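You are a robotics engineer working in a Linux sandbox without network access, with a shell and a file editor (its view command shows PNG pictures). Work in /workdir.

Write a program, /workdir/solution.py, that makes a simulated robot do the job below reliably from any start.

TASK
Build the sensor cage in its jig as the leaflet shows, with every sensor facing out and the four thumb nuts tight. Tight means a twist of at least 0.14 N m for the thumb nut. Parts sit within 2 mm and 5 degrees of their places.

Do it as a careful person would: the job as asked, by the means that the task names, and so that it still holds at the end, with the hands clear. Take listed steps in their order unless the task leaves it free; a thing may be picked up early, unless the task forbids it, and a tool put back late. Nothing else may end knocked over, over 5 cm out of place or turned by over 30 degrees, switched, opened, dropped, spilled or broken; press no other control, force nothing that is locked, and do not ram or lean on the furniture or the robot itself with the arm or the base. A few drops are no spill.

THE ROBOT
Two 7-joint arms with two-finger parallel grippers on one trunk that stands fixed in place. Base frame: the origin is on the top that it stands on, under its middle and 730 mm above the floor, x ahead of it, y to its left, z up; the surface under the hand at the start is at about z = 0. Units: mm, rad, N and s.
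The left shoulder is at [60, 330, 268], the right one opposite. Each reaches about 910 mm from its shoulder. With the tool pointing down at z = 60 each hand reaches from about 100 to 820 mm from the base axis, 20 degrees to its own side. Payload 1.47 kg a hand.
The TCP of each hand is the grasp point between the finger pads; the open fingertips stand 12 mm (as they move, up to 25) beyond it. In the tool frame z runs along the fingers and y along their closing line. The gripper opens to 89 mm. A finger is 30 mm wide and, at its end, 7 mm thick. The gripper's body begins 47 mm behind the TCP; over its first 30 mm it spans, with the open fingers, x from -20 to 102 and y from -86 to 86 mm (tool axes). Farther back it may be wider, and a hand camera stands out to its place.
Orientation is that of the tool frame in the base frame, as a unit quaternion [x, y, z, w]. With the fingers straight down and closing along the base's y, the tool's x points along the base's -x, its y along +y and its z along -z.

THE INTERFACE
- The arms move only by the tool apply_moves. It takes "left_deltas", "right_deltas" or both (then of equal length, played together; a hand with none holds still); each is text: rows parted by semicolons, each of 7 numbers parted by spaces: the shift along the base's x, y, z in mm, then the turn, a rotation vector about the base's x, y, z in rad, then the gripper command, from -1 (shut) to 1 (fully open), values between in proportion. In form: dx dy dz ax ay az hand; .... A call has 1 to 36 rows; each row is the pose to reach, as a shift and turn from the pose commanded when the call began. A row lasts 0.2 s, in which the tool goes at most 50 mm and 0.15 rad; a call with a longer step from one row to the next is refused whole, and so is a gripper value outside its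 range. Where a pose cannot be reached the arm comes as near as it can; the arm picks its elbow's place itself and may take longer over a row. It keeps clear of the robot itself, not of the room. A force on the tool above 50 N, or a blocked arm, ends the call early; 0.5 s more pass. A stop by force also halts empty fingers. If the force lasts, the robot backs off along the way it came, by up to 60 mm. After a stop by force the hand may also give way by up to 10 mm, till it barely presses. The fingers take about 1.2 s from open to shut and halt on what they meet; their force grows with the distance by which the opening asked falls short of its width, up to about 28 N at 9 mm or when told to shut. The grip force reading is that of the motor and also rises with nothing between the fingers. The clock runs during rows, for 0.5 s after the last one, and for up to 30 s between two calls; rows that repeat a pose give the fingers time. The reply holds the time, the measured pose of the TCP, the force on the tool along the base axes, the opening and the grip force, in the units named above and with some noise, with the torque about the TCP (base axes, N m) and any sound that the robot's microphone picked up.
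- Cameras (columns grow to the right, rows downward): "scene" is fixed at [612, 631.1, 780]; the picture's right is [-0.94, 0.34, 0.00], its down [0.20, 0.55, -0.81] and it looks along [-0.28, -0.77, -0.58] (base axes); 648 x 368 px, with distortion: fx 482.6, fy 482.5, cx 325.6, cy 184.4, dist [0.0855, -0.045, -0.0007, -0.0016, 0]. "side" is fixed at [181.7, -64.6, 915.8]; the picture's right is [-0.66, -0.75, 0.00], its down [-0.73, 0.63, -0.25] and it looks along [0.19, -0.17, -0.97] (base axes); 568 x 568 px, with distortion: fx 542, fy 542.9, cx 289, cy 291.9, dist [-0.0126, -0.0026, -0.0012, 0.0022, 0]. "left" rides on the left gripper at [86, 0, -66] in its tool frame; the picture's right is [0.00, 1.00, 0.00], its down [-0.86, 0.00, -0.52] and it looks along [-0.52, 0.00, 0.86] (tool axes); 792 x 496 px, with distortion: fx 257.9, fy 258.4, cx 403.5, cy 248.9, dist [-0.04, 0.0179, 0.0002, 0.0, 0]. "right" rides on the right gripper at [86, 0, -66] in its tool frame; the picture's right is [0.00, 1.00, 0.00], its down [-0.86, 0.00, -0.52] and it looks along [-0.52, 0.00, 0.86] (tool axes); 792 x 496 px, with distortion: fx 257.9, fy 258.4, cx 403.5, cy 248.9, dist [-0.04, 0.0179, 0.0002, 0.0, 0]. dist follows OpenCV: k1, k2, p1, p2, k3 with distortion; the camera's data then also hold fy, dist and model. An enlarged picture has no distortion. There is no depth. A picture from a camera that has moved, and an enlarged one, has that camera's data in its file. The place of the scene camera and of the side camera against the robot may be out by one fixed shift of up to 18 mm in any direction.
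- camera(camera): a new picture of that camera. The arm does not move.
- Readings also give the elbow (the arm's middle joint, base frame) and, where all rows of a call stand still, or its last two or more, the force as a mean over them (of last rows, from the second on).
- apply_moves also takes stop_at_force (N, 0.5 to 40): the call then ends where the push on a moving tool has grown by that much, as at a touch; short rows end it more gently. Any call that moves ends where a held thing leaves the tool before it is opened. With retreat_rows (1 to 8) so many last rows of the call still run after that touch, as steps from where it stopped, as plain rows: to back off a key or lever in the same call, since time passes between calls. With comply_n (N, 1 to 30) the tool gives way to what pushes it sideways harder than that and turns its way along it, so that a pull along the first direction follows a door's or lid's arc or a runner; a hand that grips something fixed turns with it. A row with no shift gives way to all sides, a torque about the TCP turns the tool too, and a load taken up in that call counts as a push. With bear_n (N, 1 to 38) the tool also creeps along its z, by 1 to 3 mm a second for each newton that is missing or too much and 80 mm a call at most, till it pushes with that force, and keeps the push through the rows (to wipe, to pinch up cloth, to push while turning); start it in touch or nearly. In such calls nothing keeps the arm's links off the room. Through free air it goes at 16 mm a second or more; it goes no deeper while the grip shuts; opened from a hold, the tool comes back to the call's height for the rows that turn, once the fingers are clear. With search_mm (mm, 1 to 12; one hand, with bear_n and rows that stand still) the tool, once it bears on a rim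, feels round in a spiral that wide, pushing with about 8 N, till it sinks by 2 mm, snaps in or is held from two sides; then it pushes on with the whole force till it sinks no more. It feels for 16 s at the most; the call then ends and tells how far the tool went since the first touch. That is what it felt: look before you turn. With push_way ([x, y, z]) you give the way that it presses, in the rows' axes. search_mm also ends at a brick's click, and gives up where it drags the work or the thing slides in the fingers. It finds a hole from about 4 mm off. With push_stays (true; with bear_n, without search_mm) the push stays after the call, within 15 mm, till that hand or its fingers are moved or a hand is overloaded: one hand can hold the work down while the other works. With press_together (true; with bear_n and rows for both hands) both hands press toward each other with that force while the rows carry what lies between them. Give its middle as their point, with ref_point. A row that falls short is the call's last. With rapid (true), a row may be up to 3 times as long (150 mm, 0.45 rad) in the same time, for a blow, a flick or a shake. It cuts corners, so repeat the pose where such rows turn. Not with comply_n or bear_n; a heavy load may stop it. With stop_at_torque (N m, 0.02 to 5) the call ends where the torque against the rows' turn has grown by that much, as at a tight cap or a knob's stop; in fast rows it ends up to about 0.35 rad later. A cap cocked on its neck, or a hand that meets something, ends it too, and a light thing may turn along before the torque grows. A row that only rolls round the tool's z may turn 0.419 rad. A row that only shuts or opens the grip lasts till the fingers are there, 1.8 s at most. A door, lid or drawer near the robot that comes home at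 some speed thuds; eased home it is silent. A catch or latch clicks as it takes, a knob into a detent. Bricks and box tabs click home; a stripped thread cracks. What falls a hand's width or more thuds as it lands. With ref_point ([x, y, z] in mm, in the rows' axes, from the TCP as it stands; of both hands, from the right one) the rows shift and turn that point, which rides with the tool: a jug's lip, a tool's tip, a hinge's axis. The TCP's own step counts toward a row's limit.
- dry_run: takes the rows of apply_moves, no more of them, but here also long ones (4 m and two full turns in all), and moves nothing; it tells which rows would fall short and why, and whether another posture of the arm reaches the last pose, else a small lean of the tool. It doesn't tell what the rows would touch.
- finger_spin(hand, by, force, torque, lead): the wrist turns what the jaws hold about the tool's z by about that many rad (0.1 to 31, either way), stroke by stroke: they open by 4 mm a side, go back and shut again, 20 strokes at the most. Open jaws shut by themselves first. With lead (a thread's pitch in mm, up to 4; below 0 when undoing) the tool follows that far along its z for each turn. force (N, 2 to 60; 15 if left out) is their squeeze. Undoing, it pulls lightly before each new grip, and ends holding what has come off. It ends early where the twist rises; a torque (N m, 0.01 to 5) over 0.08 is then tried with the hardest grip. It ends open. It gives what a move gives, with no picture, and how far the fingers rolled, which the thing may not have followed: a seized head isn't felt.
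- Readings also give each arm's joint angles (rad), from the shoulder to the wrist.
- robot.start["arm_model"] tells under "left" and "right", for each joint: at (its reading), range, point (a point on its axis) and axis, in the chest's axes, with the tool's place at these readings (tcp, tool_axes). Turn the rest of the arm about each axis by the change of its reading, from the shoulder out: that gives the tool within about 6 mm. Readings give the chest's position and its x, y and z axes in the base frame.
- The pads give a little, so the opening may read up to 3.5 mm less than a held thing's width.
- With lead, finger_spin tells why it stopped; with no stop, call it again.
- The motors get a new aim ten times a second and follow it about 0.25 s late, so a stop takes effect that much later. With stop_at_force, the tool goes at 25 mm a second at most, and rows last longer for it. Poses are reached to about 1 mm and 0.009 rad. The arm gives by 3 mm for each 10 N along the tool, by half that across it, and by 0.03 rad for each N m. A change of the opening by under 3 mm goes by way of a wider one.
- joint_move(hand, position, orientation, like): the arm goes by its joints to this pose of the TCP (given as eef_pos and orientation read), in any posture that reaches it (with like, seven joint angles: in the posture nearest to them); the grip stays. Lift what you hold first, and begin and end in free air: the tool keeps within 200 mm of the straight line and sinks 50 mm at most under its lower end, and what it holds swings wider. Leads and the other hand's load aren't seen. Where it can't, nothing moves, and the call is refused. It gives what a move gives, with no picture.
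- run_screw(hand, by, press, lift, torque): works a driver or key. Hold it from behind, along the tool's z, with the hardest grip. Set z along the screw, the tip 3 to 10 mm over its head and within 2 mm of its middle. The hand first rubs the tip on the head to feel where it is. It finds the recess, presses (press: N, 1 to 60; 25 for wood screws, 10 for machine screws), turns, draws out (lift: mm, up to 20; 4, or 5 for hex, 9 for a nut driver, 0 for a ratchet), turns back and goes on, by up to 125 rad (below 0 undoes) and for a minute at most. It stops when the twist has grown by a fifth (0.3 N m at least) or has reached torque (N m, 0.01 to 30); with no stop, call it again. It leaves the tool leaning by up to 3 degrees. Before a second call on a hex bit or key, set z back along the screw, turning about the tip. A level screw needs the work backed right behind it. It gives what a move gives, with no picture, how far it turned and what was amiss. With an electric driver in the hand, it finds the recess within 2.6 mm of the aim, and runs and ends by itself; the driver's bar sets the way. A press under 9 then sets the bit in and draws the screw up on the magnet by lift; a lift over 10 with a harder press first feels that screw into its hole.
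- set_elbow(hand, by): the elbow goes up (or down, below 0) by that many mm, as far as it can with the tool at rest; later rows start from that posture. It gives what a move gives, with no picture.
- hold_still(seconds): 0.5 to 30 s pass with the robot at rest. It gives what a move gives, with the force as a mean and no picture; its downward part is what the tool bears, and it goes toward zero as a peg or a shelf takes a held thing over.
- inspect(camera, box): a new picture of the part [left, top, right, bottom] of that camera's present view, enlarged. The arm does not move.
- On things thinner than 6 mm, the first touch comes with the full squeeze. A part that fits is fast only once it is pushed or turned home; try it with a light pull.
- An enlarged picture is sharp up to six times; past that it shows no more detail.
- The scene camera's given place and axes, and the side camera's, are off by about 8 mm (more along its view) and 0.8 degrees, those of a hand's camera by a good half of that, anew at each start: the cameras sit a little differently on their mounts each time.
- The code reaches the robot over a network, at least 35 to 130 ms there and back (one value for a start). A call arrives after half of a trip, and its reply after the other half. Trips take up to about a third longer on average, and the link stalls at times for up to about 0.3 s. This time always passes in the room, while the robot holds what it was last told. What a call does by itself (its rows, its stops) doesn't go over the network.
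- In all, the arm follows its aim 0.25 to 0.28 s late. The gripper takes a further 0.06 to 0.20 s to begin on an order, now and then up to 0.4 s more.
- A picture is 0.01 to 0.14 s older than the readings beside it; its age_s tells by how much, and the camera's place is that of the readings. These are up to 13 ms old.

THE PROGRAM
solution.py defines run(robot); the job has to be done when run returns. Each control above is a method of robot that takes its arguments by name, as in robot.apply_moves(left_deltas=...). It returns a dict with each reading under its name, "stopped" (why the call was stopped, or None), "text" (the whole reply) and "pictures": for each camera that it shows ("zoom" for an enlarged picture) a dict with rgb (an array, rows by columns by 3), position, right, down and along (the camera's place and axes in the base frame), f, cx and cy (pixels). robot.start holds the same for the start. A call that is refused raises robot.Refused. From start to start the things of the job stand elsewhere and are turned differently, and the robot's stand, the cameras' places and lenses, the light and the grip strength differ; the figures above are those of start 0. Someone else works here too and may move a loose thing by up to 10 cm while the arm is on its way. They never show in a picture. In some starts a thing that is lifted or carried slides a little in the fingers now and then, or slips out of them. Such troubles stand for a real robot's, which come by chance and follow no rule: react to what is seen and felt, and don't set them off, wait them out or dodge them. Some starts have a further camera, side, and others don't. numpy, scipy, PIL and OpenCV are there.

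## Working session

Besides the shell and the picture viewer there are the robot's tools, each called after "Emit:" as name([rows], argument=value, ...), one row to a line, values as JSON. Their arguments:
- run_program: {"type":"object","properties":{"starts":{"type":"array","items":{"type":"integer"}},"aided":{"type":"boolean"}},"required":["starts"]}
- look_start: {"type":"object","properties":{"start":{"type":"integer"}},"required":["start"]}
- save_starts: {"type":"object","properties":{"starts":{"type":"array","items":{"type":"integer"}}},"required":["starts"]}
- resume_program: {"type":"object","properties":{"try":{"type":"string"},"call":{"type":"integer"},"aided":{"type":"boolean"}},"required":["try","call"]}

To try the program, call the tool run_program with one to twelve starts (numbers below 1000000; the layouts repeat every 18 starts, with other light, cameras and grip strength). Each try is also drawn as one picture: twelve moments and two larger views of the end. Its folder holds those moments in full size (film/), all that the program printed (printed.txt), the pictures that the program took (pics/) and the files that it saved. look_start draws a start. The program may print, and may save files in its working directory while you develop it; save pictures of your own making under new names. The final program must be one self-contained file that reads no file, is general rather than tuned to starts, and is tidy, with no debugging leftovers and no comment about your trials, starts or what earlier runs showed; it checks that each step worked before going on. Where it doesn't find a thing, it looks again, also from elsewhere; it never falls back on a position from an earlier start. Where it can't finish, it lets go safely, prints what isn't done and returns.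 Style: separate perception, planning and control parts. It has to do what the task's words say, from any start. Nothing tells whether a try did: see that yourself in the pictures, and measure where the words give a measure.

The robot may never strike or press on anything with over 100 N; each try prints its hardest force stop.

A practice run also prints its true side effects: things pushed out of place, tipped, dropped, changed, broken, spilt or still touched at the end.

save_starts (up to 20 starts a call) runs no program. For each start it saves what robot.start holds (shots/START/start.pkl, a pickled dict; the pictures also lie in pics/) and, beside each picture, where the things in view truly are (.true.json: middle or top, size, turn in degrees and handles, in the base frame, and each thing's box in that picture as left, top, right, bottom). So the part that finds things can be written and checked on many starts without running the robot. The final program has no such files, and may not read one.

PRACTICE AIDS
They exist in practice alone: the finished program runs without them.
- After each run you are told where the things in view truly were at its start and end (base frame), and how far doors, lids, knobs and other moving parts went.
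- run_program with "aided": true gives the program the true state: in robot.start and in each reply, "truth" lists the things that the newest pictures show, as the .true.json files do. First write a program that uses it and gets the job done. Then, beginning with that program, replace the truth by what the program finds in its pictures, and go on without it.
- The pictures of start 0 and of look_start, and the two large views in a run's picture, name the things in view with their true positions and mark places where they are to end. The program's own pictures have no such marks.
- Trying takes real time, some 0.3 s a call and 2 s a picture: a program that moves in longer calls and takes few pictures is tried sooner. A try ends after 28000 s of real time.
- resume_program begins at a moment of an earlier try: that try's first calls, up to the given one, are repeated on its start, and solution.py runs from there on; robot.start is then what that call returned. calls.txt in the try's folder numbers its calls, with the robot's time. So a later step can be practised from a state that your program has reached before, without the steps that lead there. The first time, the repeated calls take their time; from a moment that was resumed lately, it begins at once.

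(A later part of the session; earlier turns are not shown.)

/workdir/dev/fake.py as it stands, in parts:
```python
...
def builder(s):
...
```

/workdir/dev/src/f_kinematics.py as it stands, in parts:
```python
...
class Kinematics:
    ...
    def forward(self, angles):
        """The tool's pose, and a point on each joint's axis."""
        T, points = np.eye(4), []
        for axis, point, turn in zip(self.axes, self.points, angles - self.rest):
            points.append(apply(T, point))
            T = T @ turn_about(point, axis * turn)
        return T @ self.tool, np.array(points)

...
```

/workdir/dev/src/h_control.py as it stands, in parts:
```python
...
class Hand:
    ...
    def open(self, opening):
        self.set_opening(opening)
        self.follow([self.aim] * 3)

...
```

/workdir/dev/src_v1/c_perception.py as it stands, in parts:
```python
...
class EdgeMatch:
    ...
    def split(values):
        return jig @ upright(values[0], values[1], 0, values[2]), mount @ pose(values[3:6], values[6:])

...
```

Emit:
run_program(starts=[13,12,4])

```text
start 13: the program ran to its end; ended at 921 s after 470 calls; force stops 0; side effects: none; picture: runs/016_start13/film.png
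truly, at the start (base frame, mm): corner post middle [220.0, -169.0, 46.0], turned -71.0 degrees; sensor panel middle [332.0, -472.0, 41.0], turned -96.0 degrees; corner post middle [235.0, -214.0, 46.0], turned -71.0 degrees; sensor panel middle [368.0, -476.0, 41.0], turned -96.0 degrees; corner post middle [269.0, -152.0, 46.0], turned -71.0 degrees; sensor panel middle [404.0, -480.0, 41.0], turned -96.0 degrees; corner post middle [284.0, -198.0, 46.0], turned -71.0 degrees; sensor panel middle [440.0, -484.0, 41.0], turned -96.0 degrees; slip ring panel middle [6.0, -526.0, 17.0], turned -130.0 degrees; thumb nut middle [366.0, -350.0, 6.0], turned -20.0 degrees; thumb nut middle [31.0, -238.0, 6.0], turned -100.0 degrees; thumb nut middle [427.0, -224.0, 6.0], turned 168.0 degrees; thumb nut middle [362.0, -188.0, 6.0], turned -126.0 degrees; panel rack middle [389.0, -478.0, 10.0], turned -96.0 degrees; tape measure middle [416.0, -635.0, 33.0], turned -170.0 degrees; cage leaflet middle [593.0, -338.0, 133.0], turned -91.0 degrees
truly, at the end (base frame, mm): corner post middle [281.0, -394.0, 48.0], turned -90.0 degrees; sensor panel middle [358.0, -443.0, 22.0], turned -25.0 degrees; corner post middle [281.0, -305.0, 48.0], turned -90.0 degrees; sensor panel middle [237.0, -396.0, 50.0], turned 0.0 degrees; corner post middle [193.0, -306.0, 48.0], turned -91.0 degrees; sensor panel middle [237.0, -303.0, 50.0], turned -180.0 degrees; corner post middle [192.0, -394.0, 48.0], turned -91.0 degrees; sensor panel middle [283.0, -350.0, 50.0], turned 90.0 degrees; slip ring panel middle [237.0, -350.0, 103.0], turned 0.0 degrees; thumb nut middle [280.0, -394.0, 98.0], turned 77.0 degrees; thumb nut middle [31.0, -238.0, 6.0], turned -100.0 degrees; thumb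 nut middle [280.0, -306.0, 98.0], turned -99.0 degrees; thumb nut middle [362.0, -188.0, 6.0], turned -126.0 degrees; cage base middle [236.0, -350.0, 52.0], turned -90.0 degrees; panel rack middle [386.0, -478.0, 10.0], turned -96.0 degrees; peg board middle [206.0, -197.0, 12.0], turned -71.0 degrees
sensor panel the arm found no way there
sensor panel no sensor panel found
sensor panel no sensor panel found
             ~~~~~~~~~^^^^^^^^^^^^^^^^^^^^^^^^^^^^^^^^^^^^^^^^^^^
    return _nx.concatenate(arrs, 1, dtype=dtype, casting=casting)
           ~~~~~~~~~~~~~~~^^^^^^^^^^^^^^^^^^^^^^^^^^^^^^^^^^^^^^^
ValueError: need at least one array to concatenate

real 1007 s; cpu 184 troubles 3

start 12: the program ran to its end; ended at 867 s after 422 calls; force stops 0; side effects: none; picture: runs/016_start12/film.png
truly, at the start (base frame, mm): corner post middle [273.0, -108.0, 46.0], turned -93.0 degrees; sensor panel middle [264.0, -545.0, 41.0], turned -88.0 degrees; corner post middle [270.0, -156.0, 46.0], turned -93.0 degrees; sensor panel middle [300.0, -544.0, 41.0], turned -88.0 degrees; corner post middle [324.0, -111.0, 46.0], turned -93.0 degrees; sensor panel middle [336.0, -542.0, 41.0], turned -88.0 degrees; corner post middle [322.0, -159.0, 46.0], turned -93.0 degrees; sensor panel middle [372.0, -541.0, 41.0], turned -88.0 degrees; slip ring panel middle [109.0, -465.0, 17.0], turned 148.0 degrees; thumb nut middle [433.0, -125.0, 6.0], turned -81.0 degrees; thumb nut middle [182.0, -39.0, 6.0], turned -151.0 degrees; thumb nut middle [403.0, -337.0, 6.0], turned -2.0 degrees; thumb nut middle [135.0, -219.0, 6.0], turned 86.0 degrees; motor driver module middle [357.0, 38.0, 21.0], turned 0.0 degrees; panel rack middle [321.0, -543.0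, 10.0], turned -88.0 degrees; tape measure middle [466.0, -585.0, 33.0], turned -170.0 degrees
truly, at the end (base frame, mm): corner post middle [331.0, -344.0, 48.0], turned -90.0 degrees; sensor panel middle [240.0, -300.0, 50.0], turned -90.0 degrees; corner post middle [243.0, -344.0, 48.0], turned -90.0 degrees; sensor panel middle [287.0, -346.0, 50.0], turned 0.0 degrees; corner post middle [330.0, -255.0, 48.0], turned -90.0 degrees; sensor panel middle [333.0, -300.0, 50.0], turned 91.0 degrees; corner post middle [242.0, -256.0, 48.0], turned -90.0 degrees; sensor panel middle [286.0, -253.0, 50.0], turned -180.0 degrees; slip ring panel middle [287.0, -299.0, 103.0], turned 180.0 degrees; thumb nut middle [330.0, -256.0, 98.0], turned 33.0 degrees; thumb nut middle [242.0, -344.0, 98.0], turned -101.0 degrees; thumb nut middle [330.0, -344.0, 98.0], turned 72.0 degrees; thumb nut middle [242.0, -256.0, 98.0], turned 31.0 degrees; cage base middle [286.0, -300.0, 52.0], turned -90.0 degrees; peg board middle [249.0, -130.0, 12.0], turned -93.0 degrees; panel rack middle [317.0, -543.0, 10.0], turned -87.0 degrees
thumb nut the arm found no way there
real 994 s; cpu 139 troubles 1

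start 4: the program ran to its end; ended at 847 s after 399 calls; force stops 0; side effects: none; picture: runs/016_start4/film.png
truly, at the start (base frame, mm): corner post middle [307.0, 34.0, 46.0], turned -85.0 degrees; sensor panel middle [413.0, -292.0, 41.0], turned -110.0 degrees; corner post middle [311.0, -14.0, 46.0], turned -85.0 degrees; sensor panel middle [447.0, -304.0, 41.0], turned -110.0 degrees; corner post middle [359.0, 38.0, 46.0], turned -85.0 degrees; sensor panel middle [481.0, -317.0, 41.0], turned -110.0 degrees; corner post middle [363.0, -10.0, 46.0], turned -85.0 degrees; sensor panel middle [515.0, -329.0, 41.0], turned -110.0 degrees; slip ring panel middle [246.0, -350.0, 17.0], turned -96.0 degrees; thumb nut middle [231.0, -138.0, 6.0], turned -45.0 degrees; thumb nut middle [304.0, -252.0, 6.0], turned -82.0 degrees; thumb nut middle [206.0, 92.0, 6.0], turned -110.0 degrees; thumb nut middle [150.0, -265.0, 6.0], turned -156.0 degrees; panel rack middle [467.0, -312.0, 10.0], turned -110.0 degrees; cage base middle [336.0, -150.0, 52.0], turned -90.0 degrees; tape measure middle [516.0, -435.0, 33.0], turned -170.0 degrees
truly, at the end (base frame, mm): corner post middle [380.0, -106.0, 48.0], turned -92.0 degrees; sensor panel middle [337.0, -196.0, 50.0], turned 0.0 degrees; corner post middle [380.0, -194.0, 48.0], turned -90.0 degrees; sensor panel middle [336.0, -103.0, 50.0], turned 180.0 degrees; corner post middle [292.0, -106.0, 48.0], turned -89.0 degrees; sensor panel middle [289.0, -150.0, 50.0], turned -90.0 degrees; corner post middle [292.0, -194.0, 48.0], turned -90.0 degrees; sensor panel middle [382.0, -150.0, 50.0], turned 90.0 degrees; slip ring panel middle [337.0, -150.0, 103.0], turned -90.0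 degrees; thumb nut middle [292.0, -106.0, 98.0], turned 36.0 degrees; thumb nut middle [292.0, -194.0, 98.0], turned 50.0 degrees; thumb nut middle [380.0, -106.0, 98.0], turned 5.0 degrees; thumb nut middle [380.0, -194.0, 98.0], turned -37.0 degrees; cage base middle [336.0, -150.0, 52.0], turned -90.0 degrees; peg board middle [286.0, 7.0, 12.0], turned -85.0 degrees; voltage regulator middle [341.0, 242.0, 20.0], turned 0.0 degrees
real 933 s; cpu 130 troubles 0
```

```bash
cd /workdir/dev; for r in 016_start13 016_start12; do echo == $r; grep -n "TROUBLE\|REFUSED\|Error" ../runs/$r/log.txt | cut -c1-330; done; grep -B14 -A3 -m1 TROUBLE ../runs/016_start13/log.txt | sed -E 's/ +/ /g' | cut -c1-260
```

```text
== 016_start13
308:-- joint_move REFUSED advance>deliver>travel it found no way there; nothing moved [ 192.29 -349.12  195.72] [ 0.72 -0.77 -0.46  2.72  2.8  -1.16 -1.05]
309:   TROUBLE advance>deliver>travel the arm found no way there
395:   TROUBLE advance>find no sensor panel found
481:   TROUBLE advance>find no sensor panel found
624:ValueError: need at least one array to concatenate
== 016_start12
453:-- joint_move REFUSED advance>deliver>travel it found no way there; nothing moved [ 241.33 -256.    190.7 ] [ 0.09 -1.1   0.26  2.91  0.24  1.33  0.14]
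455:-- joint_move REFUSED advance>deliver>travel it found no way there; nothing moved [ 241.33 -256.    190.7 ] [ 0.09 -1.1   0.26  2.91  0.24  1.33  0.14]
456:-- joint_move REFUSED advance>deliver>travel it found no way there; nothing moved [ 281.43 -259.28  214.5 ] [ 0.1  -0.9   0.16  2.77  0.15  1.26  0.14]
458:-- joint_move REFUSED advance>deliver>travel it found no way there; nothing moved [ 281.43 -259.28  214.5 ] [ 0.1  -0.9   0.16  2.77  0.15  1.26  0.14]
459:-- joint_move REFUSED advance>deliver>travel it found no way there; nothing moved [ 357.03 -286.93  230.  ] [ 0.13 -0.6   0.01  2.57  0.01  1.17  0.14]
460:-- joint_move REFUSED advance>deliver>travel it found no way there; nothing moved [ 357.03 -286.93  230.  ] [ 0.13 -0.6   0.01  2.57  0.01  1.17  0.14]
461:-- joint_move REFUSED advance>deliver>travel it found no way there; nothing moved [ 357.03 -286.93  230.  ] [ 0.13 -0.6   0.01  2.57  0.01  1.17  0.14]
462:   TROUBLE advance>deliver>travel the arm found no way there
228 inspect advance>pick
 FIT 44 panel advance>pick [228] [ 332.35 -471.29 5.81] yaw 84.1 up [ 0.85 -0.12] moved [-0.01 -0.25 0. ] [ 0. -0. 0.58] sup 0.68
 FIT 45 panel advance>pick [223, 225, 228] [ 332.71 -471.33 5.78] yaw 83.8 up [ 0.29 -0.02] moved [-0.01 -0.61 -0.03] [-0.56 0.04 0.24] sup 0.68
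229 414s apply advance>pick [ 333.7 -472.1 122.8] F [ 0.1 -0.9 -0.3] T [ 0.02 -0.02 0.03] w 15.9 0.0 el -291 
230 417s apply advance>pick {'stop_at_force': 6} [ 333.4 -471.1 83.9] F [0.4 0.3 0. ] T [-0.01 0.01 -0.01] w 15.9 0.0 el -307 
231 418s apply advance>pick [ 333.3 -471.1 83.8] F [-0.03 0.04 0.2 ] T [-0.01 -0.02 0. ] w 1.8 23.7 el -307 
232 420s apply advance>pick [ 332.5 -471.3 103.2] F [ 0.6 0.9 -0.9] T [-0.02 0.01 0.03] w 1.8 23.6 el -298 
233 422s apply advance>pick>rise [ 333.7 -471.5 195.7] F [-0.1 -0.5 -0.7] T [ 0.04 0.02 -0.01] w 1.8 23.8 el -268 
234 inspect advance>pick>in_hand
 FIT 46 panel advance>pick>in_hand [234] [ 334.16 -472.08 117.74] yaw 84.0 up [-0.16 0.28] moved [ 0.51 -0.16 -0.29] [ 0.15 0.38 -0.04] sup 0.96
 DELIVER 9.18 seat 1 [ 192.29 -349.4 15.5 ] z [0. 0. 1.] tool [ 192.29 -349.12 93.52] yaw -90.0 up [0. 0.08] [ 0.72 -0.77 -0.46 2.72 2.8 -1.16 -1.05] 
235 424s joint advance>deliver>travel [ 358.3 -365.4 230.3] F [-0.3 -0.7 -0.1] T [ 0.03 -0.02 0.04] w 1.8 23.6 el -316 [-0.12 -0.6 0. 2.57 -0. 1.17 1.14] 
236 427s joint advance>deliver>travel [ 357.9 -365.8 230.1] F [ 0. 0.2 -0.5] T [-0.01 0.04 -0.01] w 1.8 23.9 el -319 [-0.1 -0.6 -0.02 2.57 -0.01 1.17 -1.05] 
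-- joint_move REFUSED advance>deliver>travel it found no way there; nothing moved [ 192.29 -349.12 195.72] [ 0.72 -0.77 -0.46 2.72 2.8 -1.16 -1.05]
 TROUBLE advance>deliver>travel the arm found no way there
237 429s apply [ 358. -365.8 230.2] F [-0.09 -0.14 0.05] T [-0.02 0.03 0. ] w 30.1 0.0 el -319 
238 431s joint look_round>ring>travel [ 357.7 -366.1 310.1] F [-1. -0.5 0.1] T [-0.02 0.01 -0.02] w 30.1 0.1 el -315 [-0.11 -0.62 -0.01 2.36 -0.01 1.4 -2.49] 
239 camera look_round
```

```bash
cd /workdir/dev; sed -n 436,470p ../runs/016_start12/log.txt | sed -E 's/ +/ /g; s/F \[[^]]*\] T \[[^]]*\]//' | cut -c1-260; grep "PLAN\|DELIVER" ../runs/016_start13/log.txt | sed -E 's/ +/ /g' | cut -c1-200 | head -40
```

```text
338 671s joint advance>find>examine>travel [ 153.5 -198.6 199.9]  w 29.0 0.2 el -398 [ 0.69 -0.58 0.17 2.63 0.1 1.64 0.7 ] 
339 inspect advance>find>examine
 FIT 67 nut advance>find>examine [337, 339] [ 134.85 -218.08 0.84] yaw -0.0 up [-0.39 -0.2 ] moved [0.76 0.79 0.84] [ 0.2 -0.39 0. ] sup 0.91
 PLAN 14.34 9.87 [ 134.81 -218.1 28.34] yaw -67.5 up [-0. -0.] w 19.3 [0. 0. 7.5] [ 2.45 -1.1 -0.67 2.79 2.55 -1.38 0.26] 12s
340 687s joint advance>pick>travel [ 134.9 -217.7 190.9]  w 29.0 0.2 el -468 [ 2.36 -1.03 -0.65 2.78 2.58 -1.34 0.18] 
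341 692s apply advance>pick {'stop_at_force': 8} [ 133.9 -219. 77.7]  w 29.0 0.1 el -432 
342 inspect advance>pick
 FIT 68 nut advance>pick [342] [ 134.71 -218.41 0.35] yaw -0.0 up [-0.43 -0.22] moved [-0.14 -0.33 -0.49] [ 0.02 -0.04 -0. ] sup 0.89
 FIT 69 nut advance>pick [337, 339, 342] [ 134.66 -218.37 0.32] yaw -0.0 up [-0.45 -0.26] moved [-0.19 -0.29 -0.52] [ 0.06 -0.06 -0. ] sup 0.82
343 694s apply advance>pick [ 133.9 -218.3 67.6]  w 29.0 0.0 el -420 
344 696s apply advance>pick {'stop_at_force': 6} [ 134.7 -217.9 28.8]  w 29.0 0.1 el -380 
345 698s apply advance>pick [ 134.7 -217.9 28.7]  w 19.9 27.2 el -380 
346 700s apply advance>pick [ 134.6 -217.9 47.8]  w 19.9 27.8 el -403 
347 702s apply advance>pick>rise [ 132.9 -216.8 190.6]  w 19.9 27.9 el -470 
348 inspect advance>pick>in_hand
 FIT 70 nut advance>pick>in_hand [348] [ 132.51 -216.83 161.67] yaw -0.2 up [-0.13 0.14] moved [-0.17 0.16 0.26] [-0.07 0.22 0. ] sup 0.98
 DELIVER 4.13 seat 1 [ 241.76 -256. 88.5 ] z [0. 0. 1.] tool [ 241.33 -256. 116.88] yaw 0.2 up [-0.1 -0. ] [ 0.09 -1.1 0.26 2.91 0.24 1.33 0.14] 
-- joint_move REFUSED advance>deliver>travel it found no way there; nothing moved [ 241.33 -256. 190.7 ] [ 0.09 -1.1 0.26 2.91 0.24 1.33 0.14]
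349 705s joint advance>deliver>travel [369.5 -49.8 365. ]  w 19.9 28.0 el -511 [ 1.37 -0.82 -0.33 2.69 1.58 -0.27 0.15] 
-- joint_move REFUSED advance>deliver>travel it found no way there; nothing moved [ 241.33 -256. 190.7 ] [ 0.09 -1.1 0.26 2.91 0.24 1.33 0.14]
-- joint_move REFUSED advance>deliver>travel it found no way there; nothing moved [ 281.43 -259.28 214.5 ] [ 0.1 -0.9 0.16 2.77 0.15 1.26 0.14]
350 706s joint advance>deliver>travel [369.5 -49.6 365.1]  w 19.9 27.9 el -508 [ 1.37 -0.82 -0.33 2.69 1.58 -0.27 0.15] 
-- joint_move REFUSED advance>deliver>travel it found no way there; nothing moved [ 281.43 -259.28 214.5 ] [ 0.1 -0.9 0.16 2.77 0.15 1.26 0.14]
-- joint_move REFUSED advance>deliver>travel it found no way there; nothing moved [ 357.03 -286.93 230. ] [ 0.13 -0.6 0.01 2.57 0.01 1.17 0.14]
-- joint_move REFUSED advance>deliver>travel it found no way there; nothing moved [ 357.03 -286.93 230. ] [ 0.13 -0.6 0.01 2.57 0.01 1.17 0.14]
-- joint_move REFUSED advance>deliver>travel it found no way there; nothing moved [ 357.03 -286.93 230. ] [ 0.13 -0.6 0.01 2.57 0.01 1.17 0.14]
 TROUBLE advance>deliver>travel the arm found no way there
351 708s apply [369.5 -49.7 365. ]  w 29.5 0.0 el -508 heard: thud
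352 712s joint look_round>ring>travel [ 356.8 -287.6 310.2]  w 29.5 0.2 el -292 [-0.18 -0.64 0.23 2.35 0.14 1.42 2.35] 
353 camera look_round
354 714s joint look_round>ring>travel [ 357.3 -287.3 309.9]  w 29.5 0.0 el -325 [-0.01 -0.62 0.11 2.35 0.07 1.41 1.43] 
355 camera look_round
356 716s joint look_round>ring>travel [ 357.3 -287.1 309.8]  w 29.5 0.1 el -323 [ 0.01 -0.62 0.1 2.35 0.06 1.41 0.43] 
357 camera look_round
358 718s joint look_round>ring>travel [ 357.2 -287.1 309.8]  w 29.5 0.1 el -331 [ 0.05 -0.62 0.07 2.36 0.04 1.4 -0.55] 
 PLAN 3.27 1.67 [ 235.88 -213.33 82.02] yaw 18.7 up [16.04 5.43] w 15.0 [ 0. 0. 61.] [ 0.47 -0.54 0.04 2.68 0.08 1.3 0.14] 1s
 DELIVER 1.61 seat 0 [ 280.31 -305.45 10.5 ] z [0. 0. 1.] tool [ 281.84 -305.58 85.16] yaw 0.0 up [17.13 -0.29] [-0.06 -0.58 0.12 2.63 0.08 1.39 0.01] 
 PLAN 3.57 1.21 [ 219.69 -167.72 78.26] yaw -71.1 up [-0. -0.] w 15.0 [ 0. 0. 61.] [ 0.68 -0.87 0.12 2.9 0.1 1.1 1.95] 1s
 DELIVER 2.36 seat 3 [ 280.26 -393.45 10.5 ] z [0. 0. 1.] tool [ 280.26 -394.03 81.53] yaw -90.0 up [-0. -0.] [-0.43 -0.89 0.14 2.84 0.11 1.18 1.18] 
 PLAN 5.16 1.66 [ 269.36 -150.55 82.37] yaw 18.6 up [16.05 5.41] w 15.0 [ 0. 0. 61.] [ 0.33 -0.32 0.28 2.5 0.17 1.25 0.18] 3s
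 DELIVER 3.55 seat 1 [ 192.31 -305.4 10.5 ] z [0. 0. 1.] tool [ 192.19 -305.4 84.85] yaw -0.0 up [16.99 -0.01] [-0.17 -1.02 0.24 2.84 0.18 1.61 -0.09] 
 PLAN 4.89 1.46 [ 284.82 -196.13 82.27] yaw 19.0 up [16.01 5.51] w 15.0 [ 0. 0. 61.] [ 0.23 -0.35 0.25 2.53 0.13 1.26 0.06] 2s
 DELIVER 3.48 seat 2 [ 192.26 -393.4 10.5 ] z [0. 0. 1.] tool [ 192.2 -393.4 84.71] yaw -0.0 up [16.88 -0.01] [-0.65 -0.99 0.3 2.84 0.1 1.55 -0.54] 
 PLAN 4.69 1.99 [ 441.52 -483.25 83.41] yaw 83.8 up [-0. 0.] w 2.0 [ 0. 0. 61.5] [-0.4 -0.11 0.01 2.36 0. 0.9 -1.85] 0s
 DELIVER 2.68 seat 3 [ 280.29 -349.45 15.5 ] z [0. 0. 1.] tool [ 280.29 -349.71 93.62] yaw -90.0 up [-0. -0.16] [-0.08 -0.93 -0.01 2.85 -0.01 1.23 1.49] 
 PLAN 4.71 1.99 [ 404.77 -482.76 86.64] yaw 84.1 up [ 1.75 16.84] w 2.0 [ 0. 0. 61.5] [-0.61 -0.3 0.37 2.54 -0.26 0.85 -1.56] 0s
 DELIVER 2.72 seat 0 [ 236.31 -305.43 15.5 ] z [0. 0. 1.] tool [ 233.29 -305.42 96.95] yaw -0.0 up [17.01 -0.01] [ 0.54 -0.85 -0.37 2.74 -0.18 1.52 0.37] 
 PLAN 5.17 3.03 [ 368.14 -472.98 87.14] yaw -96.5 up [ -1.93 -16.82] w 2.0 [ 0. 0. 61.5] [-0.31 -0.25 -0.31 2.46 0.22 1.07 0.96] 0s
 DELIVER 2.14 seat 2 [ 236.26 -393.43 15.5 ] z [0. 0. 1.] tool [ 233.3 -393.42 96.64] yaw -0.0 up [16.93 -0.01] [-0.64 -0.81 0.33 2.73 0.11 1.47 -0.47] 
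 PLAN 9.55 0.38 [ 332.62 -471.33 83.23] yaw -96.5 up [ 0. -0.] w 2.0 [ 0. 0. 61.5] [-0.6 -0.49 0.12 2.69 0.07 0.94 1.15] 1s
 DELIVER 9.18 seat 1 [ 192.29 -349.4 15.5 ] z [0. 0. 1.] tool [ 192.29 -349.12 93.52] yaw -90.0 up [0. 0.08] [ 0.72 -0.77 -0.46 2.72 2.8 -1.16 -1.05] 
 PLAN 4.63 2.16 [ 7.86 -524.39 36.55] yaw -152.9 up [-15.07 -7.73] w 22.0 [ 0. 0. 19.] [-2.12 -0.67 0.06 2.77 0.21 1.3 0.5 ] 2s
 DELIVER 2.47 seat 0 [ 236.29 -349.43 86.5 ] z [0. 0. 1.] tool [ 235.07 -348.92 122.49] yaw -22.5 up [15.61 -6.48] [-0.37 -0.78 0.17 2.81 0.16 1.4 0.08] 
 PLAN 3.15 0.39 [ 427. -222.51 27.08] yaw -90.0 up [-0. -0.] w 19.3 [0. 0. 7.5] [ 0.17 -0.25 0.11 2.41 0.03 0.98 1.83] 12s
 DELIVER 2.78 seat 0 [ 280.31 -305.45 88.5 ] z [0. 0. 1.] tool [ 280.13 -305.03 115.96] yaw -67.5 up [-0. 0.] [ 0.1 -0.92 0.01 2.86 0.01 1.21 1.28] 
 PLAN 2.81 0.6 [ 366.6 -349.94 28.08] yaw -90.0 up [0. 0.] w 19.3 [0. 0. 7.5] [-0.31 -0.54 0.23 2.64 0.14 1.04 1.39] 8s
 DELIVER 2.43 seat 3 [ 280.26 -393.45 88.5 ] z [0. 0. 1.] tool [ 280.31 -393.56 115.59] yaw -67.5 up [ 0.06 -0.15] [ 0.07 -0.92 -0.32 2.83 -0.27 1.22 1.15] 
```

```bash
cd /workdir/dev; cat > jm.py <<'E'
from fake import *
import re
b=builder(12); K=b.arm
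def stat(a,c):
    Ts=[K.forward(q)[0] for q in np.linspace(a,c,40)]
    P=np.array([T[:3,3] for T in Ts]); d=P[-1]-P[0]; t=np.clip((P-P[0])@d/(d@d+1e-9),0,1)
    dev=np.linalg.norm(P-P[0]-t[:,None]*d,axis=1).max(); sink=min(P[0,2],P[-1,2])-P[:,2].min()
    tilt=max(math.acos(-T[2,2]) for T in Ts)
    return f'dev {dev:.0f} sink {sink:.0f} tilt {tilt:.2f} xmax {P[:,0].max():.0f} ymin {P[:,1].min():.0f} zmax {P[:,2].max():.0f}'
for run in sys.argv[1:]:
    q=None; w=0
    for l in open(f'/workdir/runs/{run}/log.txt'):
        if ' joint' not in l: 
            m=re.search(r' w ([\d.]+) ([\d.]+)',l)
            if m: w=float(m.group(2))
            continue
        v=[np.array(x.split(),float) for x in re.findall(r'\[([^\]]*)\]',l)]
        v=[x for x in v if len(x)==7]
        if not v: continue
        ref='REFUSED' in l
        if q is not None and (ref or abs(v[-1][4]-q[4])>0.9): print(run,l.split()[0],'REF' if ref else 'ok ','held' if w>5 else '    ',q,v[-1],stat(q,v[-1]))
        if not ref: q=v[-1]
E
python jm.py 016_start12 016_start13 016_start4; ls ../runs | head -80 | tr '\n' ' '
```

```text
016_start12 340 ok       [ 0.69 -0.58  0.17  2.63  0.1   1.64  0.7 ] [ 2.36 -1.03 -0.65  2.78  2.58 -1.34  0.18] dev 329 sink 2 tilt 1.24 xmax 243 ymin -220 zmax 383
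016_start12 -- REF held [ 2.36 -1.03 -0.65  2.78  2.58 -1.34  0.18] [ 0.09 -1.1   0.26  2.91  0.24  1.33  0.14] dev 313 sink 0 tilt 1.36 xmax 311 ymin -255 zmax 408
016_start12 349 ok  held [ 2.36 -1.03 -0.65  2.78  2.58 -1.34  0.18] [ 1.37 -0.82 -0.33  2.69  1.58 -0.27  0.15] dev 53 sink 1 tilt 1.20 xmax 372 ymin -220 zmax 367
016_start12 -- REF held [ 1.37 -0.82 -0.33  2.69  1.58 -0.27  0.15] [ 0.09 -1.1   0.26  2.91  0.24  1.33  0.14] dev 50 sink 0 tilt 1.27 xmax 372 ymin -255 zmax 403
016_start12 -- REF held [ 1.37 -0.82 -0.33  2.69  1.58 -0.27  0.15] [ 0.1  -0.9   0.16  2.77  0.15  1.26  0.14] dev 39 sink 0 tilt 1.26 xmax 374 ymin -259 zmax 404
016_start12 -- REF held [ 1.37 -0.82 -0.33  2.69  1.58 -0.27  0.15] [ 0.1  -0.9   0.16  2.77  0.15  1.26  0.14] dev 39 sink 0 tilt 1.26 xmax 374 ymin -259 zmax 404
016_start12 -- REF held [ 1.37 -0.82 -0.33  2.69  1.58 -0.27  0.15] [ 0.13 -0.6   0.01  2.57  0.01  1.17  0.14] dev 41 sink 0 tilt 1.25 xmax 397 ymin -287 zmax 402
016_start12 -- REF held [ 1.37 -0.82 -0.33  2.69  1.58 -0.27  0.15] [ 0.13 -0.6   0.01  2.57  0.01  1.17  0.14] dev 41 sink 0 tilt 1.25 xmax 397 ymin -287 zmax 402
016_start12 -- REF held [ 1.37 -0.82 -0.33  2.69  1.58 -0.27  0.15] [ 0.13 -0.6   0.01  2.57  0.01  1.17  0.14] dev 41 sink 0 tilt 1.25 xmax 397 ymin -287 zmax 402
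016_start12 352 ok       [ 1.37 -0.82 -0.33  2.69  1.58 -0.27  0.15] [-0.18 -0.64  0.23  2.35  0.14  1.42  2.35] dev 80 sink 0 tilt 1.29 xmax 400 ymin -289 zmax 443
016_start13 -- REF held [-0.1  -0.6  -0.02  2.57 -0.01  1.17 -1.05] [ 0.72 -0.77 -0.46  2.72  2.8  -1.16 -1.05] dev 212 sink 2 tilt 1.17 xmax 510 ymin -423 zmax 375
002_start4 003_start4 004_start4 005_start4 006_start4 007_start11 008_start0 008_start1 008_start10 008_start2 008_start22 008_start23 008_start24 008_start25 008_start26 008_start27 008_start29 008_start3 009_start13 010_start13 010_start4 011_start4 012_start13 013_start100 013_start101 013_start102 013_start103 013_start104 013_start105 013_start106 013_start107 013_start108 013_start109 013_start110 013_start111 014_start106 015_start13 016_start12 016_start13 016_start4 
```

```bash
cd /workdir/dev; python jm.py $(cd ../runs; ls -d 009* 010* 011* 012* 013* 014* 015*) 2>&1 | grep "held" | sed -E 's/ +/ /g' | cut -c1-200 | awk '!s[$4 $5 $6 $7 $8 $9 $10 $11 $12 $13 $14 $15 $16]++' | head -50
```

```text
(no output)
```

```bash
cd /workdir/dev; grep -h "joint" ../runs/013_start10*/log.txt | grep -i "refus" | sed -E 's/ +/ /g' | cut -c1-220 | head; grep -h -m3 "joint" ../runs/013_start101/log.txt | sed -E 's/ +/ /g' | cut -c1-250; sed -n 1,12p ../runs/013_start101/calls.txt | cut -c1-300; grep -c . ../runs/015_start13/log.txt; grep joint ../runs/015_start13/log.txt | sed -E 's/ +/ /g' | cut -c1-230 | head -30
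```

```text
-- joint_move REFUSED pick>travel it found no way there; nothing moved [ 189.62 -313.15 168. ] [-0.47 -0.67 0.35 2.77 -2.89 -1.02 0.46]
-- joint_move REFUSED pick>travel it found no way there; nothing moved [ 188.29 -315.27 168. ] [-0.53 -0.69 0.35 2.78 -2.87 -1.03 1.18]
-- joint_move REFUSED place>travel it found no way there; nothing moved [ 545.2 -197.13 347.36] [-0.55 -0.46 0.57 2.4 -1.66 -0.2 1.21]
-- joint_move REFUSED find>examine>travel it found no way there; nothing moved [ 97.93 -448.13 168. ] [-2.32 -0.87 0.55 2.82 -2.69 -1.15 0.72]
-- joint_move REFUSED find>examine>travel it found no way there; nothing moved [ 97.93 -448.13 168. ] [-2.32 -0.87 0.55 2.82 -2.69 -1.15 0.72]
-- joint_move REFUSED place>travel it found no way there; nothing moved [ 551.51 -222.07 347.19] [-0.6 -0.45 0.57 2.4 -1.66 -0.2 1.53]
-- joint_move REFUSED place>travel it found no way there; nothing moved [ 551.5 -222.09 347.18] [-0.6 -0.45 0.57 2.4 -1.66 -0.2 0.75]
-- joint_move REFUSED place>travel it found no way there; nothing moved [ 551.51 -222.12 347.19] [-0.6 -0.45 0.57 2.4 -1.66 -0.2 -0.16]
-- joint_move REFUSED pick>travel it found no way there; nothing moved [ 133.22 -220.76 168. ] [-0.05 -0.85 0.55 2.81 -2.69 -1.13 2.09]
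-- joint_move REFUSED pick>travel it found no way there; nothing moved [ 133.32 -220.42 168. ] [-0.05 -0.84 0.55 2.81 -2.69 -1.12 2.1 ]
1 6s joint get_ready [ 369.8 -523.5 329.5] F [ 0. 0.1 -0.6] T [0.02 0.03 0.01] w 88.9 0.1 el -258 [-1.03 -0.42 0.38 2.13 0.15 1.41 2.43] 
3 11s joint get_ready [ 342.1 -228.4 319.4] F [-0.7 0.3 0.1] T [0.01 0.01 0.02] w 3.6 0.0 el -300 [-0.1 -0.66 0.32 2.32 0.19 1.45 2.42] 
4 12s joint find_jig>look_round>ring>travel [ 342.4 -229. 309.9] F [ 0. -0.2 0. ] T [-0.02 -0.03 0.01] w 3.6 0.1 el -304 [-0.07 -0.65 0.3 2.35 0.19 1.43 1.9 ] 
1 6.5 s joint_move
2 8.9 s apply_moves
3 10.9 s joint_move
4 12.4 s joint_move
5 12.6 s camera
6 16.0 s joint_move
7 16.2 s camera
8 19.4 s joint_move
9 19.6 s camera
10 24.9 s joint_move
11 25.0 s camera
12 26.8 s joint_move
57
1 6s joint get_ready [ 417.7 -476.1 250.2] F [0. 0.2 0.2] T [-0.01 -0.02 0. ] w 88.7 0.0 el -249 [-1.15 -0.38 0.67 2.27 0.26 1.19 2.53] 
3 11s joint get_ready [ 341.8 -228.6 319.8] F [-0.6 0.5 -0.4] T [-0.02 0.02 0.02] w 3.6 0.0 el -302 [-0.09 -0.66 0.31 2.32 0.19 1.45 2.52] 
4 17s joint [ 191.4 -306. 130.2] F [ 0.6 -0.2 -0.3] T [0. 0. 0.01] w 3.6 0.1 el -542 [ 1.48 -0.92 -0.74 2.9 2.49 -1.1 -1.84] 
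6 22s joint [ 341.6 -228.6 320.1] F [ 0.4 0.4 -0.9] T [ 0.01 -0.01 -0.01] w 3.6 0.0 el -292 [-0.13 -0.67 0.34 2.32 0.2 1.46 2.51] 
7 26s joint [ 191.8 -306. 130.1] F [-0.2 0.4 0.3] T [-0.03 -0.06 -0.01] w 3.6 0.0 el -553 [ 0.76 -1.69 -0.61 3.15 -0.61 1.69 -0.28] 
9 30s joint [ 342.7 -228.7 319.9] F [ 0.9 -0.3 0.8] T [ 0. 0.01 -0.03] w 3.6 0.0 el -296 [-0.11 -0.66 0.33 2.32 0.2 1.45 2.51] 
10 34s joint [ 191.7 -306.4 129.3] F [0.1 0.6 0.8] T [ 0.01 -0.04 -0.01] w 3.6 0.1 el -502 [ 1.24 -0.76 -0.64 2.87 2.62 -0.98 2.1 ] 
12 38s joint [ 341.1 -228.4 319.7] F [ 0.8 -0.5 0.3] T [ 0.04 0.03 -0.03] w 3.6 0.0 el -297 [-0.1 -0.67 0.32 2.33 0.2 1.45 2.51] 
-- joint_move REFUSED it found no way there; nothing moved [ 192. -306. 130.] 0
13 42s joint [ 192. -306. 129.8] F [ 0.3 -0.4 0.4] T [ 0. 0. -0.02] w 3.6 0.0 el -491 [ 1.2 -0.73 -0.62 2.86 2.65 -0.96 -0.04] 
15 45s joint [ 342.1 -228.6 319.9] F [-0.5 -0.3 -0.7] T [0.01 0. 0.01] w 3.6 0.0 el -300 [-0.11 -0.67 0.33 2.33 0.2 1.45 2.51] 
16 50s joint [ 191.4 -305.8 129.4] F [ 0. 0.7 -0.4] T [0. 0.01 0.03] w 3.6 0.1 el -482 [ 1.15 -0.7 -0.59 2.86 2.68 -0.94 -1.15] 
18 55s joint [ 342.1 -228.7 319.7] F [ 0. 0.8 -0.7] T [ 0.01 -0.02 0.01] w 3.6 0.2 el -297 [-0.11 -0.67 0.33 2.33 0.2 1.45 2.51] 
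19 59s joint [ 191.7 -394.1 129.9] F [ 0. -0.6 -0.5] T [0.01 0.01 0.01] w 3.6 0.0 el -391 [ 0.11 -1.57 -0.62 3.13 -0.62 1.58 0.1 ] 
21 62s joint [ 341.8 -228.6 319.6] F [-1.5 0.9 -0.3] T [-0.02 -0.02 0.02] w 3.6 0.1 el -296 [-0.12 -0.66 0.33 2.32 0.2 1.46 2.51] 
22 67s joint [ 192.5 -394. 130. ] F [0.8 0.2 0.3] T [ 0. -0.04 0. ] w 3.6 0.2 el -437 [ 0.25 -1.67 -0.73 3.11 -0.73 1.69 -0.81] 
24 72s joint [ 341.8 -228.2 319.9] F [-0.6 -0.4 -0.4] T [-0.02 -0.01 0.01] w 3.6 0.0 el -299 [-0.11 -0.66 0.33 2.32 0.2 1.46 2.51] 
25 77s joint [ 192.4 -393.7 130.4] F [-0.7 -0.5 -0.2] T [0. 0.02 0. ] w 3.6 0.0 el -434 [ 0.25 -1.67 -0.72 3.11 -0.72 1.69 -1.86] 
27 83s joint [ 341.5 -228.3 319.5] F [-0.3 0.4 -0.4] T [ 0.04 -0.01 0.02] w 3.6 0.0 el -297 [-0.11 -0.66 0.33 2.32 0.2 1.46 2.51] 
-- joint_move REFUSED it found no way there; nothing moved [ 192. -394. 130.] 0
28 85s joint [ 191.9 -394. 129.7] F [ 0.6 0.5 -0.3] T [ 0.02 -0.03 -0.04] w 3.6 0.0 el -394 [ 0.12 -1.58 -0.63 3.13 -0.63 1.59 2.21] 
30 87s joint [ 341.9 -228.1 319.8] F [0.1 0. 0.7] T [ 0. -0.03 -0.04] w 3.6 0.1 el -296 [-0.11 -0.66 0.33 2.32 0.2 1.46 2.52] 
31 90s joint [ 192. -393.5 129.7] F [ 0.3 -0.4 -0.2] T [-0.02 0.04 0. ] w 3.6 0.1 el -426 [ 0.22 -1.65 -0.71 3.12 -0.7 1.67 1.25] 
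33 92s joint [ 341.9 -228.3 320. ] F [ 0.8 -0.1 -0.3] T [-0.02 -0.01 -0.03] w 3.6 0.0 el -294 [-0.11 -0.66 0.33 2.32 0.19 1.46 2.52] 
```

```bash
cd /workdir/dev; grep -h "joint" ../runs/01[0-4]*/log.txt | grep -v REFUSED | sed -E 's/ +/ /g; s/F \[[^]]*\] T \[[^]]*\]//' | head -3 | cut -c1-200; python jm.py 013_start101 013_start102 013_start103 013_start100 013_start104 013_start108 2>&1 | sed -E 's/ +/ /g' | cut -c1-190 | head -40
```

```text
1 6s joint get_ready [ 417.7 -476.1 250.2]  w 88.7 0.0 el -249 [-1.15 -0.38 0.67 2.27 0.26 1.19 2.53] 
3 11s joint get_ready [ 339.5 -229. 319.6]  w 3.7 0.1 el -298 [-0.1 -0.67 0.31 2.33 0.19 1.46 2.52] 
5 14s joint find_jig>survey>ring>go_to>travel [ 520.2 -308.4 310.3]  w 3.7 0.1 el -309 [-0.85 -0.1 0.86 1.87 0.08 1.33 2.44] 
013_start101 -- REF held [-0.44 -0.51 0.49 2.45 -1.03 0.27 1.3 ] [-0.55 -0.46 0.57 2.4 -1.66 -0.2 1.21] dev 19 sink 0 tilt 1.16 xmax 566 ymin -299 zmax 381
013_start101 158 ok [-0.44 -0.51 0.49 2.45 -1.03 0.27 1.3 ] [-0.27 -0.66 0.32 2.35 0.19 1.42 2.3 ] dev 79 sink 0 tilt 1.10 xmax 559 ymin -371 zmax 383
013_start101 -- REF [-0.77 -0.34 0.73 2.29 -2.89 -1.12 0.72] [-2.32 -0.87 0.55 2.82 -2.69 -1.15 0.72] dev 55 sink 0 tilt 0.03 xmax 306 ymin -452 zmax 229
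013_start101 -- REF [-0.78 -0.34 0.74 2.29 -2.88 -1.12 0.71] [-2.32 -0.87 0.55 2.82 -2.69 -1.15 0.72] dev 55 sink 0 tilt 0.03 xmax 306 ymin -452 zmax 229
013_start101 569 ok [-0.07 -0.53 0.59 2.74 0.96 0.71 2.46] [ 0.65 -0.06 0.04 2.28 0. 0.92 2.26] dev 29 sink 0 tilt 0.45 xmax 393 ymin -116 zmax 184
013_start102 -- REF held [-0.49 -0.52 0.48 2.45 -1.03 0.26 1.64] [-0.6 -0.45 0.57 2.4 -1.66 -0.2 1.53] dev 19 sink 0 tilt 1.16 xmax 569 ymin -326 zmax 386
013_start102 101 ok [-0.49 -0.52 0.48 2.45 -1.03 0.26 1.64] [-0.31 -0.66 0.3 2.35 0.19 1.42 2.3 ] dev 80 sink 0 tilt 1.11 xmax 559 ymin -396 zmax 389
013_start102 -- REF held [-0.48 -0.51 0.48 2.45 -1.04 0.27 0.63] [-0.6 -0.45 0.57 2.4 -1.66 -0.2 0.75] dev 19 sink 0 tilt 1.15 xmax 569 ymin -324 zmax 381
013_start102 132 ok [-0.48 -0.51 0.48 2.45 -1.04 0.27 0.63] [-0.31 -0.65 0.31 2.35 0.19 1.43 2.3 ] dev 80 sink 0 tilt 1.10 xmax 560 ymin -394 zmax 383
013_start102 -- REF held [-0.47 -0.51 0.47 2.45 -1.06 0.27 -0.85] [-0.6 -0.45 0.57 2.4 -1.66 -0.2 -0.16] dev 19 sink 0 tilt 1.16 xmax 569 ymin -324 zmax 382
013_start102 262 ok [-0.47 -0.51 0.47 2.45 -1.06 0.27 -0.85] [ 0.1 -0.62 0.01 2.36 0. 1.4 -2.5 ] dev 63 sink 0 tilt 1.11 xmax 559 ymin -378 zmax 387
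013_start102 -- REF [-0.85 -0.34 0.75 2.29 -2.88 -1.12 2.08] [-0.05 -0.85 0.55 2.81 -2.69 -1.13 2.09] dev 21 sink 0 tilt 0.03 xmax 308 ymin -303 zmax 228
013_start102 -- REF [-0.86 -0.35 0.76 2.29 -2.88 -1.13 2.08] [-0.05 -0.84 0.55 2.81 -2.69 -1.12 2.1 ] dev 20 sink 0 tilt 0.03 xmax 306 ymin -303 zmax 229
013_start103 -- REF held [-0.48 -0.49 0.29 2.46 -1.14 0.26 1.84] [-0.68 -0.44 0.45 2.4 -1.73 -0.21 2. ] dev 19 sink 0 tilt 1.16 xmax 565 ymin -415 zmax 385
013_start103 101 ok [-0.48 -0.49 0.29 2.46 -1.14 0.26 1.84] [-0.14 -0.62 0.02 2.36 0.01 1.4 2.49] dev 71 sink 0 tilt 1.10 xmax 549 ymin -469 zmax 387
013_start103 -- REF held [-0.5 -0.5 0.31 2.46 -1.15 0.25 1.75] [-0.68 -0.44 0.45 2.4 -1.73 -0.21 1.93] dev 18 sink 0 tilt 1.16 xmax 565 ymin -412 zmax 388
013_start103 132 ok [-0.5 -0.5 0.31 2.46 -1.15 0.25 1.75] [-0.13 -0.62 0.02 2.36 0.01 1.4 2.49] dev 72 sink 0 tilt 1.11 xmax 549 ymin -467 zmax 391
013_start103 -- REF held [-0.48 -0.49 0.29 2.46 -1.17 0.25 -1.45] [-0.68 -0.44 0.45 2.4 -1.73 -0.21 -1.24] dev 18 sink 0 tilt 1.16 xmax 565 ymin -413 zmax 385
013_start103 188 ok [-0.48 -0.49 0.29 2.46 -1.17 0.25 -1.45] [-0.11 -0.62 0. 2.36 -0. 1.4 -2.5 ] dev 72 sink 0 tilt 1.11 xmax 550 ymin -468 zmax 388
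013_start103 -- REF held [-0.51 -0.5 0.32 2.46 -1.13 0.25 1.63] [-0.68 -0.44 0.45 2.4 -1.73 -0.21 1.87] dev 18 sink 0 tilt 1.16 xmax 565 ymin -413 zmax 387
013_start103 227 ok [-0.51 -0.5 0.32 2.46 -1.13 0.25 1.63] [-0.13 -0.62 0.02 2.36 0.01 1.4 2.49] dev 71 sink 0 tilt 1.11 xmax 549 ymin -466 zmax 390
013_start100 -- REF [-1. -0.33 0.73 2.28 -2.89 -1.12 0.47] [-0.47 -0.67 0.35 2.77 -2.89 -1.02 0.46] dev 3 sink 0 tilt 0.03 xmax 311 ymin -347 zmax 230
013_start100 -- REF [-1.03 -0.34 0.74 2.29 -2.88 -1.13 1.17] [-0.53 -0.69 0.35 2.78 -2.87 -1.03 1.18] dev 3 sink 0 tilt 0.02 xmax 307 ymin -349 zmax 229
013_start104 -- REF [-0.11 -1.49 0.89 2.82 0.9 1.69 1.01] [-0.15 -1.53 0.9 2.81 0.91 1.73 2.38] dev 0 sink 0 tilt 0.01 xmax 176 ymin -141 zmax 169
013_start108 -- REF [-0.66 -0.34 0.75 2.29 -2.89 -1.12 0.23] [-0.14 -0.82 0.35 2.82 -2.74 -0.9 0.23] dev 4 sink 0 tilt 0.25 xmax 298 ymin -259 zmax 228
013_start108 -- REF [-0.67 -0.34 0.75 2.28 -2.89 -1.12 0.23] [-0.14 -0.82 0.35 2.82 -2.74 -0.9 0.23] dev 4 sink 0 tilt 0.25 xmax 302 ymin -261 zmax 231
```

```bash
cd /workdir/dev; cat > jm2.py <<'E'
from fake import *
import re
b=builder(12); K=b.arm; out=[]
for f in glob.glob('/workdir/runs/01[0-9]*/log.txt'):
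    q=None; w=0
    for l in open(f):
        m=re.search(r' w ([\d.]+) ([\d.]+)',l)
        if ' joint' in l:
            v=[np.array(x.split(),float) for x in re.findall(r'\[([^\]]*)\]',l)]
            v=[x for x in v if len(x)==7]
            if not v: continue
            ref='REFUSED' in l
            if q is not None and w>5:
                t=[math.acos(-K.forward(a)[0][2,2]) for a in np.linspace(q,v[-1],15)]
                out.append((ref,round(max(t)-max(t[0],t[-1]),3),round(t[0],2),round(t[-1],2),q[4:6],v[-1][4:6],f.split('/')[-2],l.split()[0]))
            if not ref: q=v[-1]
        if m: w=float(m.group(2))
for o in sorted([o for o in out if not o[0]],key=lambda o:-o[1])[:8]: print(*o)
print()
for o in sorted([o for o in out if not o[0]],key=lambda o:min(o[4][1],o[5][1]))[:8]: print(*o)
print()
for o in sorted([o for o in out if o[0]],key=lambda o:o[1]): print(*o)
E
python jm2.py
```

```text
Traceback (most recent call last):
  File "/workdir/dev/jm2.py", line 9, in <module>
    v=[np.array(x.split(),float) for x in re.findall(r'\[([^\]]*)\]',l)]
       ~~~~~~~~^^^^^^^^^^^^^^^^^
ValueError: could not convert string to float: "'stopped',"
```

```bash
cd /workdir/dev; sed -i "s/re.findall(r'\\\\\[(\[^\\\\\]\]\*)\\\\\]',l)/re.findall(r'\\\\[([-0-9. ]*)\\\\]',l)/" jm2.py; grep findall jm2.py; python jm2.py
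```

```text
            v=[np.array(x.split(),float) for x in re.findall(r'\[([-0-9. ]*)\]',l)]
False 0.179 0.01 0.01 [0.15 0.96] [0.22 1.12] 013_start100 146
False 0.122 0.0 0.0 [0.   0.99] [0.46 1.19] 013_start109 121
False 0.116 0.02 0.01 [0.06 0.92] [-0.01  1.2 ] 013_start100 171
False 0.116 0.01 0.01 [0.   1.03] [0.35 1.07] 013_start109 96
False 0.111 0.01 0.0 [0.01 0.93] [0.66 1.36] 010_start4 79
False 0.101 0.0 0.01 [0.   0.98] [0.36 1.06] 013_start110 100
False 0.095 0.0 0.0 [-0.    0.93] [0.47 1.21] 013_start107 96
False 0.09 0.0 0.01 [0.   0.94] [0.46 1.2 ] 013_start110 125

False 0.0 0.01 1.2 [ 2.58 -1.34] [ 1.58 -0.27] 016_start12 349
False 0.0 0.03 0.01 [-2.68 -0.99] [-2.88 -1.13] 013_start109 249
False 0.0 0.01 0.65 [-2.88 -1.13] [-2.28 -0.68] 013_start109 250
False 0.0 0.28 0.31 [-2.82 -1.04] [-2.8  -0.96] 013_start105 252
False 0.0 0.65 1.07 [-2.28 -0.68] [-1.72 -0.21] 013_start109 251
False 0.0 1.2 1.2 [ 1.58 -0.27] [ 1.58 -0.27] 016_start12 350
False 0.0 0.69 1.11 [-0.56  0.7 ] [-1.15  0.25] 013_start103 129
False 0.0 0.69 1.11 [-0.56  0.7 ] [-1.17  0.25] 013_start103 185

True 0.046 1.11 1.08 [-1.03  0.26] [-1.66 -0.2 ] 013_start102 --
True 0.046 1.11 1.08 [-1.06  0.27] [-1.66 -0.2 ] 013_start102 --
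True 0.046 1.11 1.09 [-1.15  0.25] [-1.73 -0.21] 013_start103 --
True 0.048 1.11 1.09 [-1.17  0.25] [-1.73 -0.21] 013_start103 --
True 0.049 1.11 1.09 [-1.13  0.25] [-1.73 -0.21] 013_start103 --
True 0.049 1.2 0.0 [ 1.58 -0.27] [0.01 1.17] 016_start12 --
True 0.049 1.2 0.0 [ 1.58 -0.27] [0.01 1.17] 016_start12 --
True 0.049 1.2 0.0 [ 1.58 -0.27] [0.01 1.17] 016_start12 --
True 0.05 1.1 1.08 [-1.04  0.27] [-1.66 -0.2 ] 013_start102 --
True 0.056 1.1 1.09 [-1.03  0.27] [-1.66 -0.2 ] 013_start101 --
True 0.056 1.1 1.09 [-1.14  0.26] [-1.73 -0.21] 013_start103 --
True 0.056 1.07 1.08 [-1.72 -0.21] [-1.06  0.23] 013_start109 --
True 0.065 1.2 0.02 [ 1.58 -0.27] [0.15 1.26] 016_start12 --
True 0.065 1.2 0.02 [ 1.58 -0.27] [0.15 1.26] 016_start12 --
True 0.074 1.2 0.01 [ 1.58 -0.27] [0.24 1.33] 016_start12 --
True 1.17 0.0 0.0 [-0.01  1.17] [ 2.8  -1.16] 016_start13 --
True 1.345 0.01 0.01 [ 2.58 -1.34] [0.24 1.33] 016_start12 --
```

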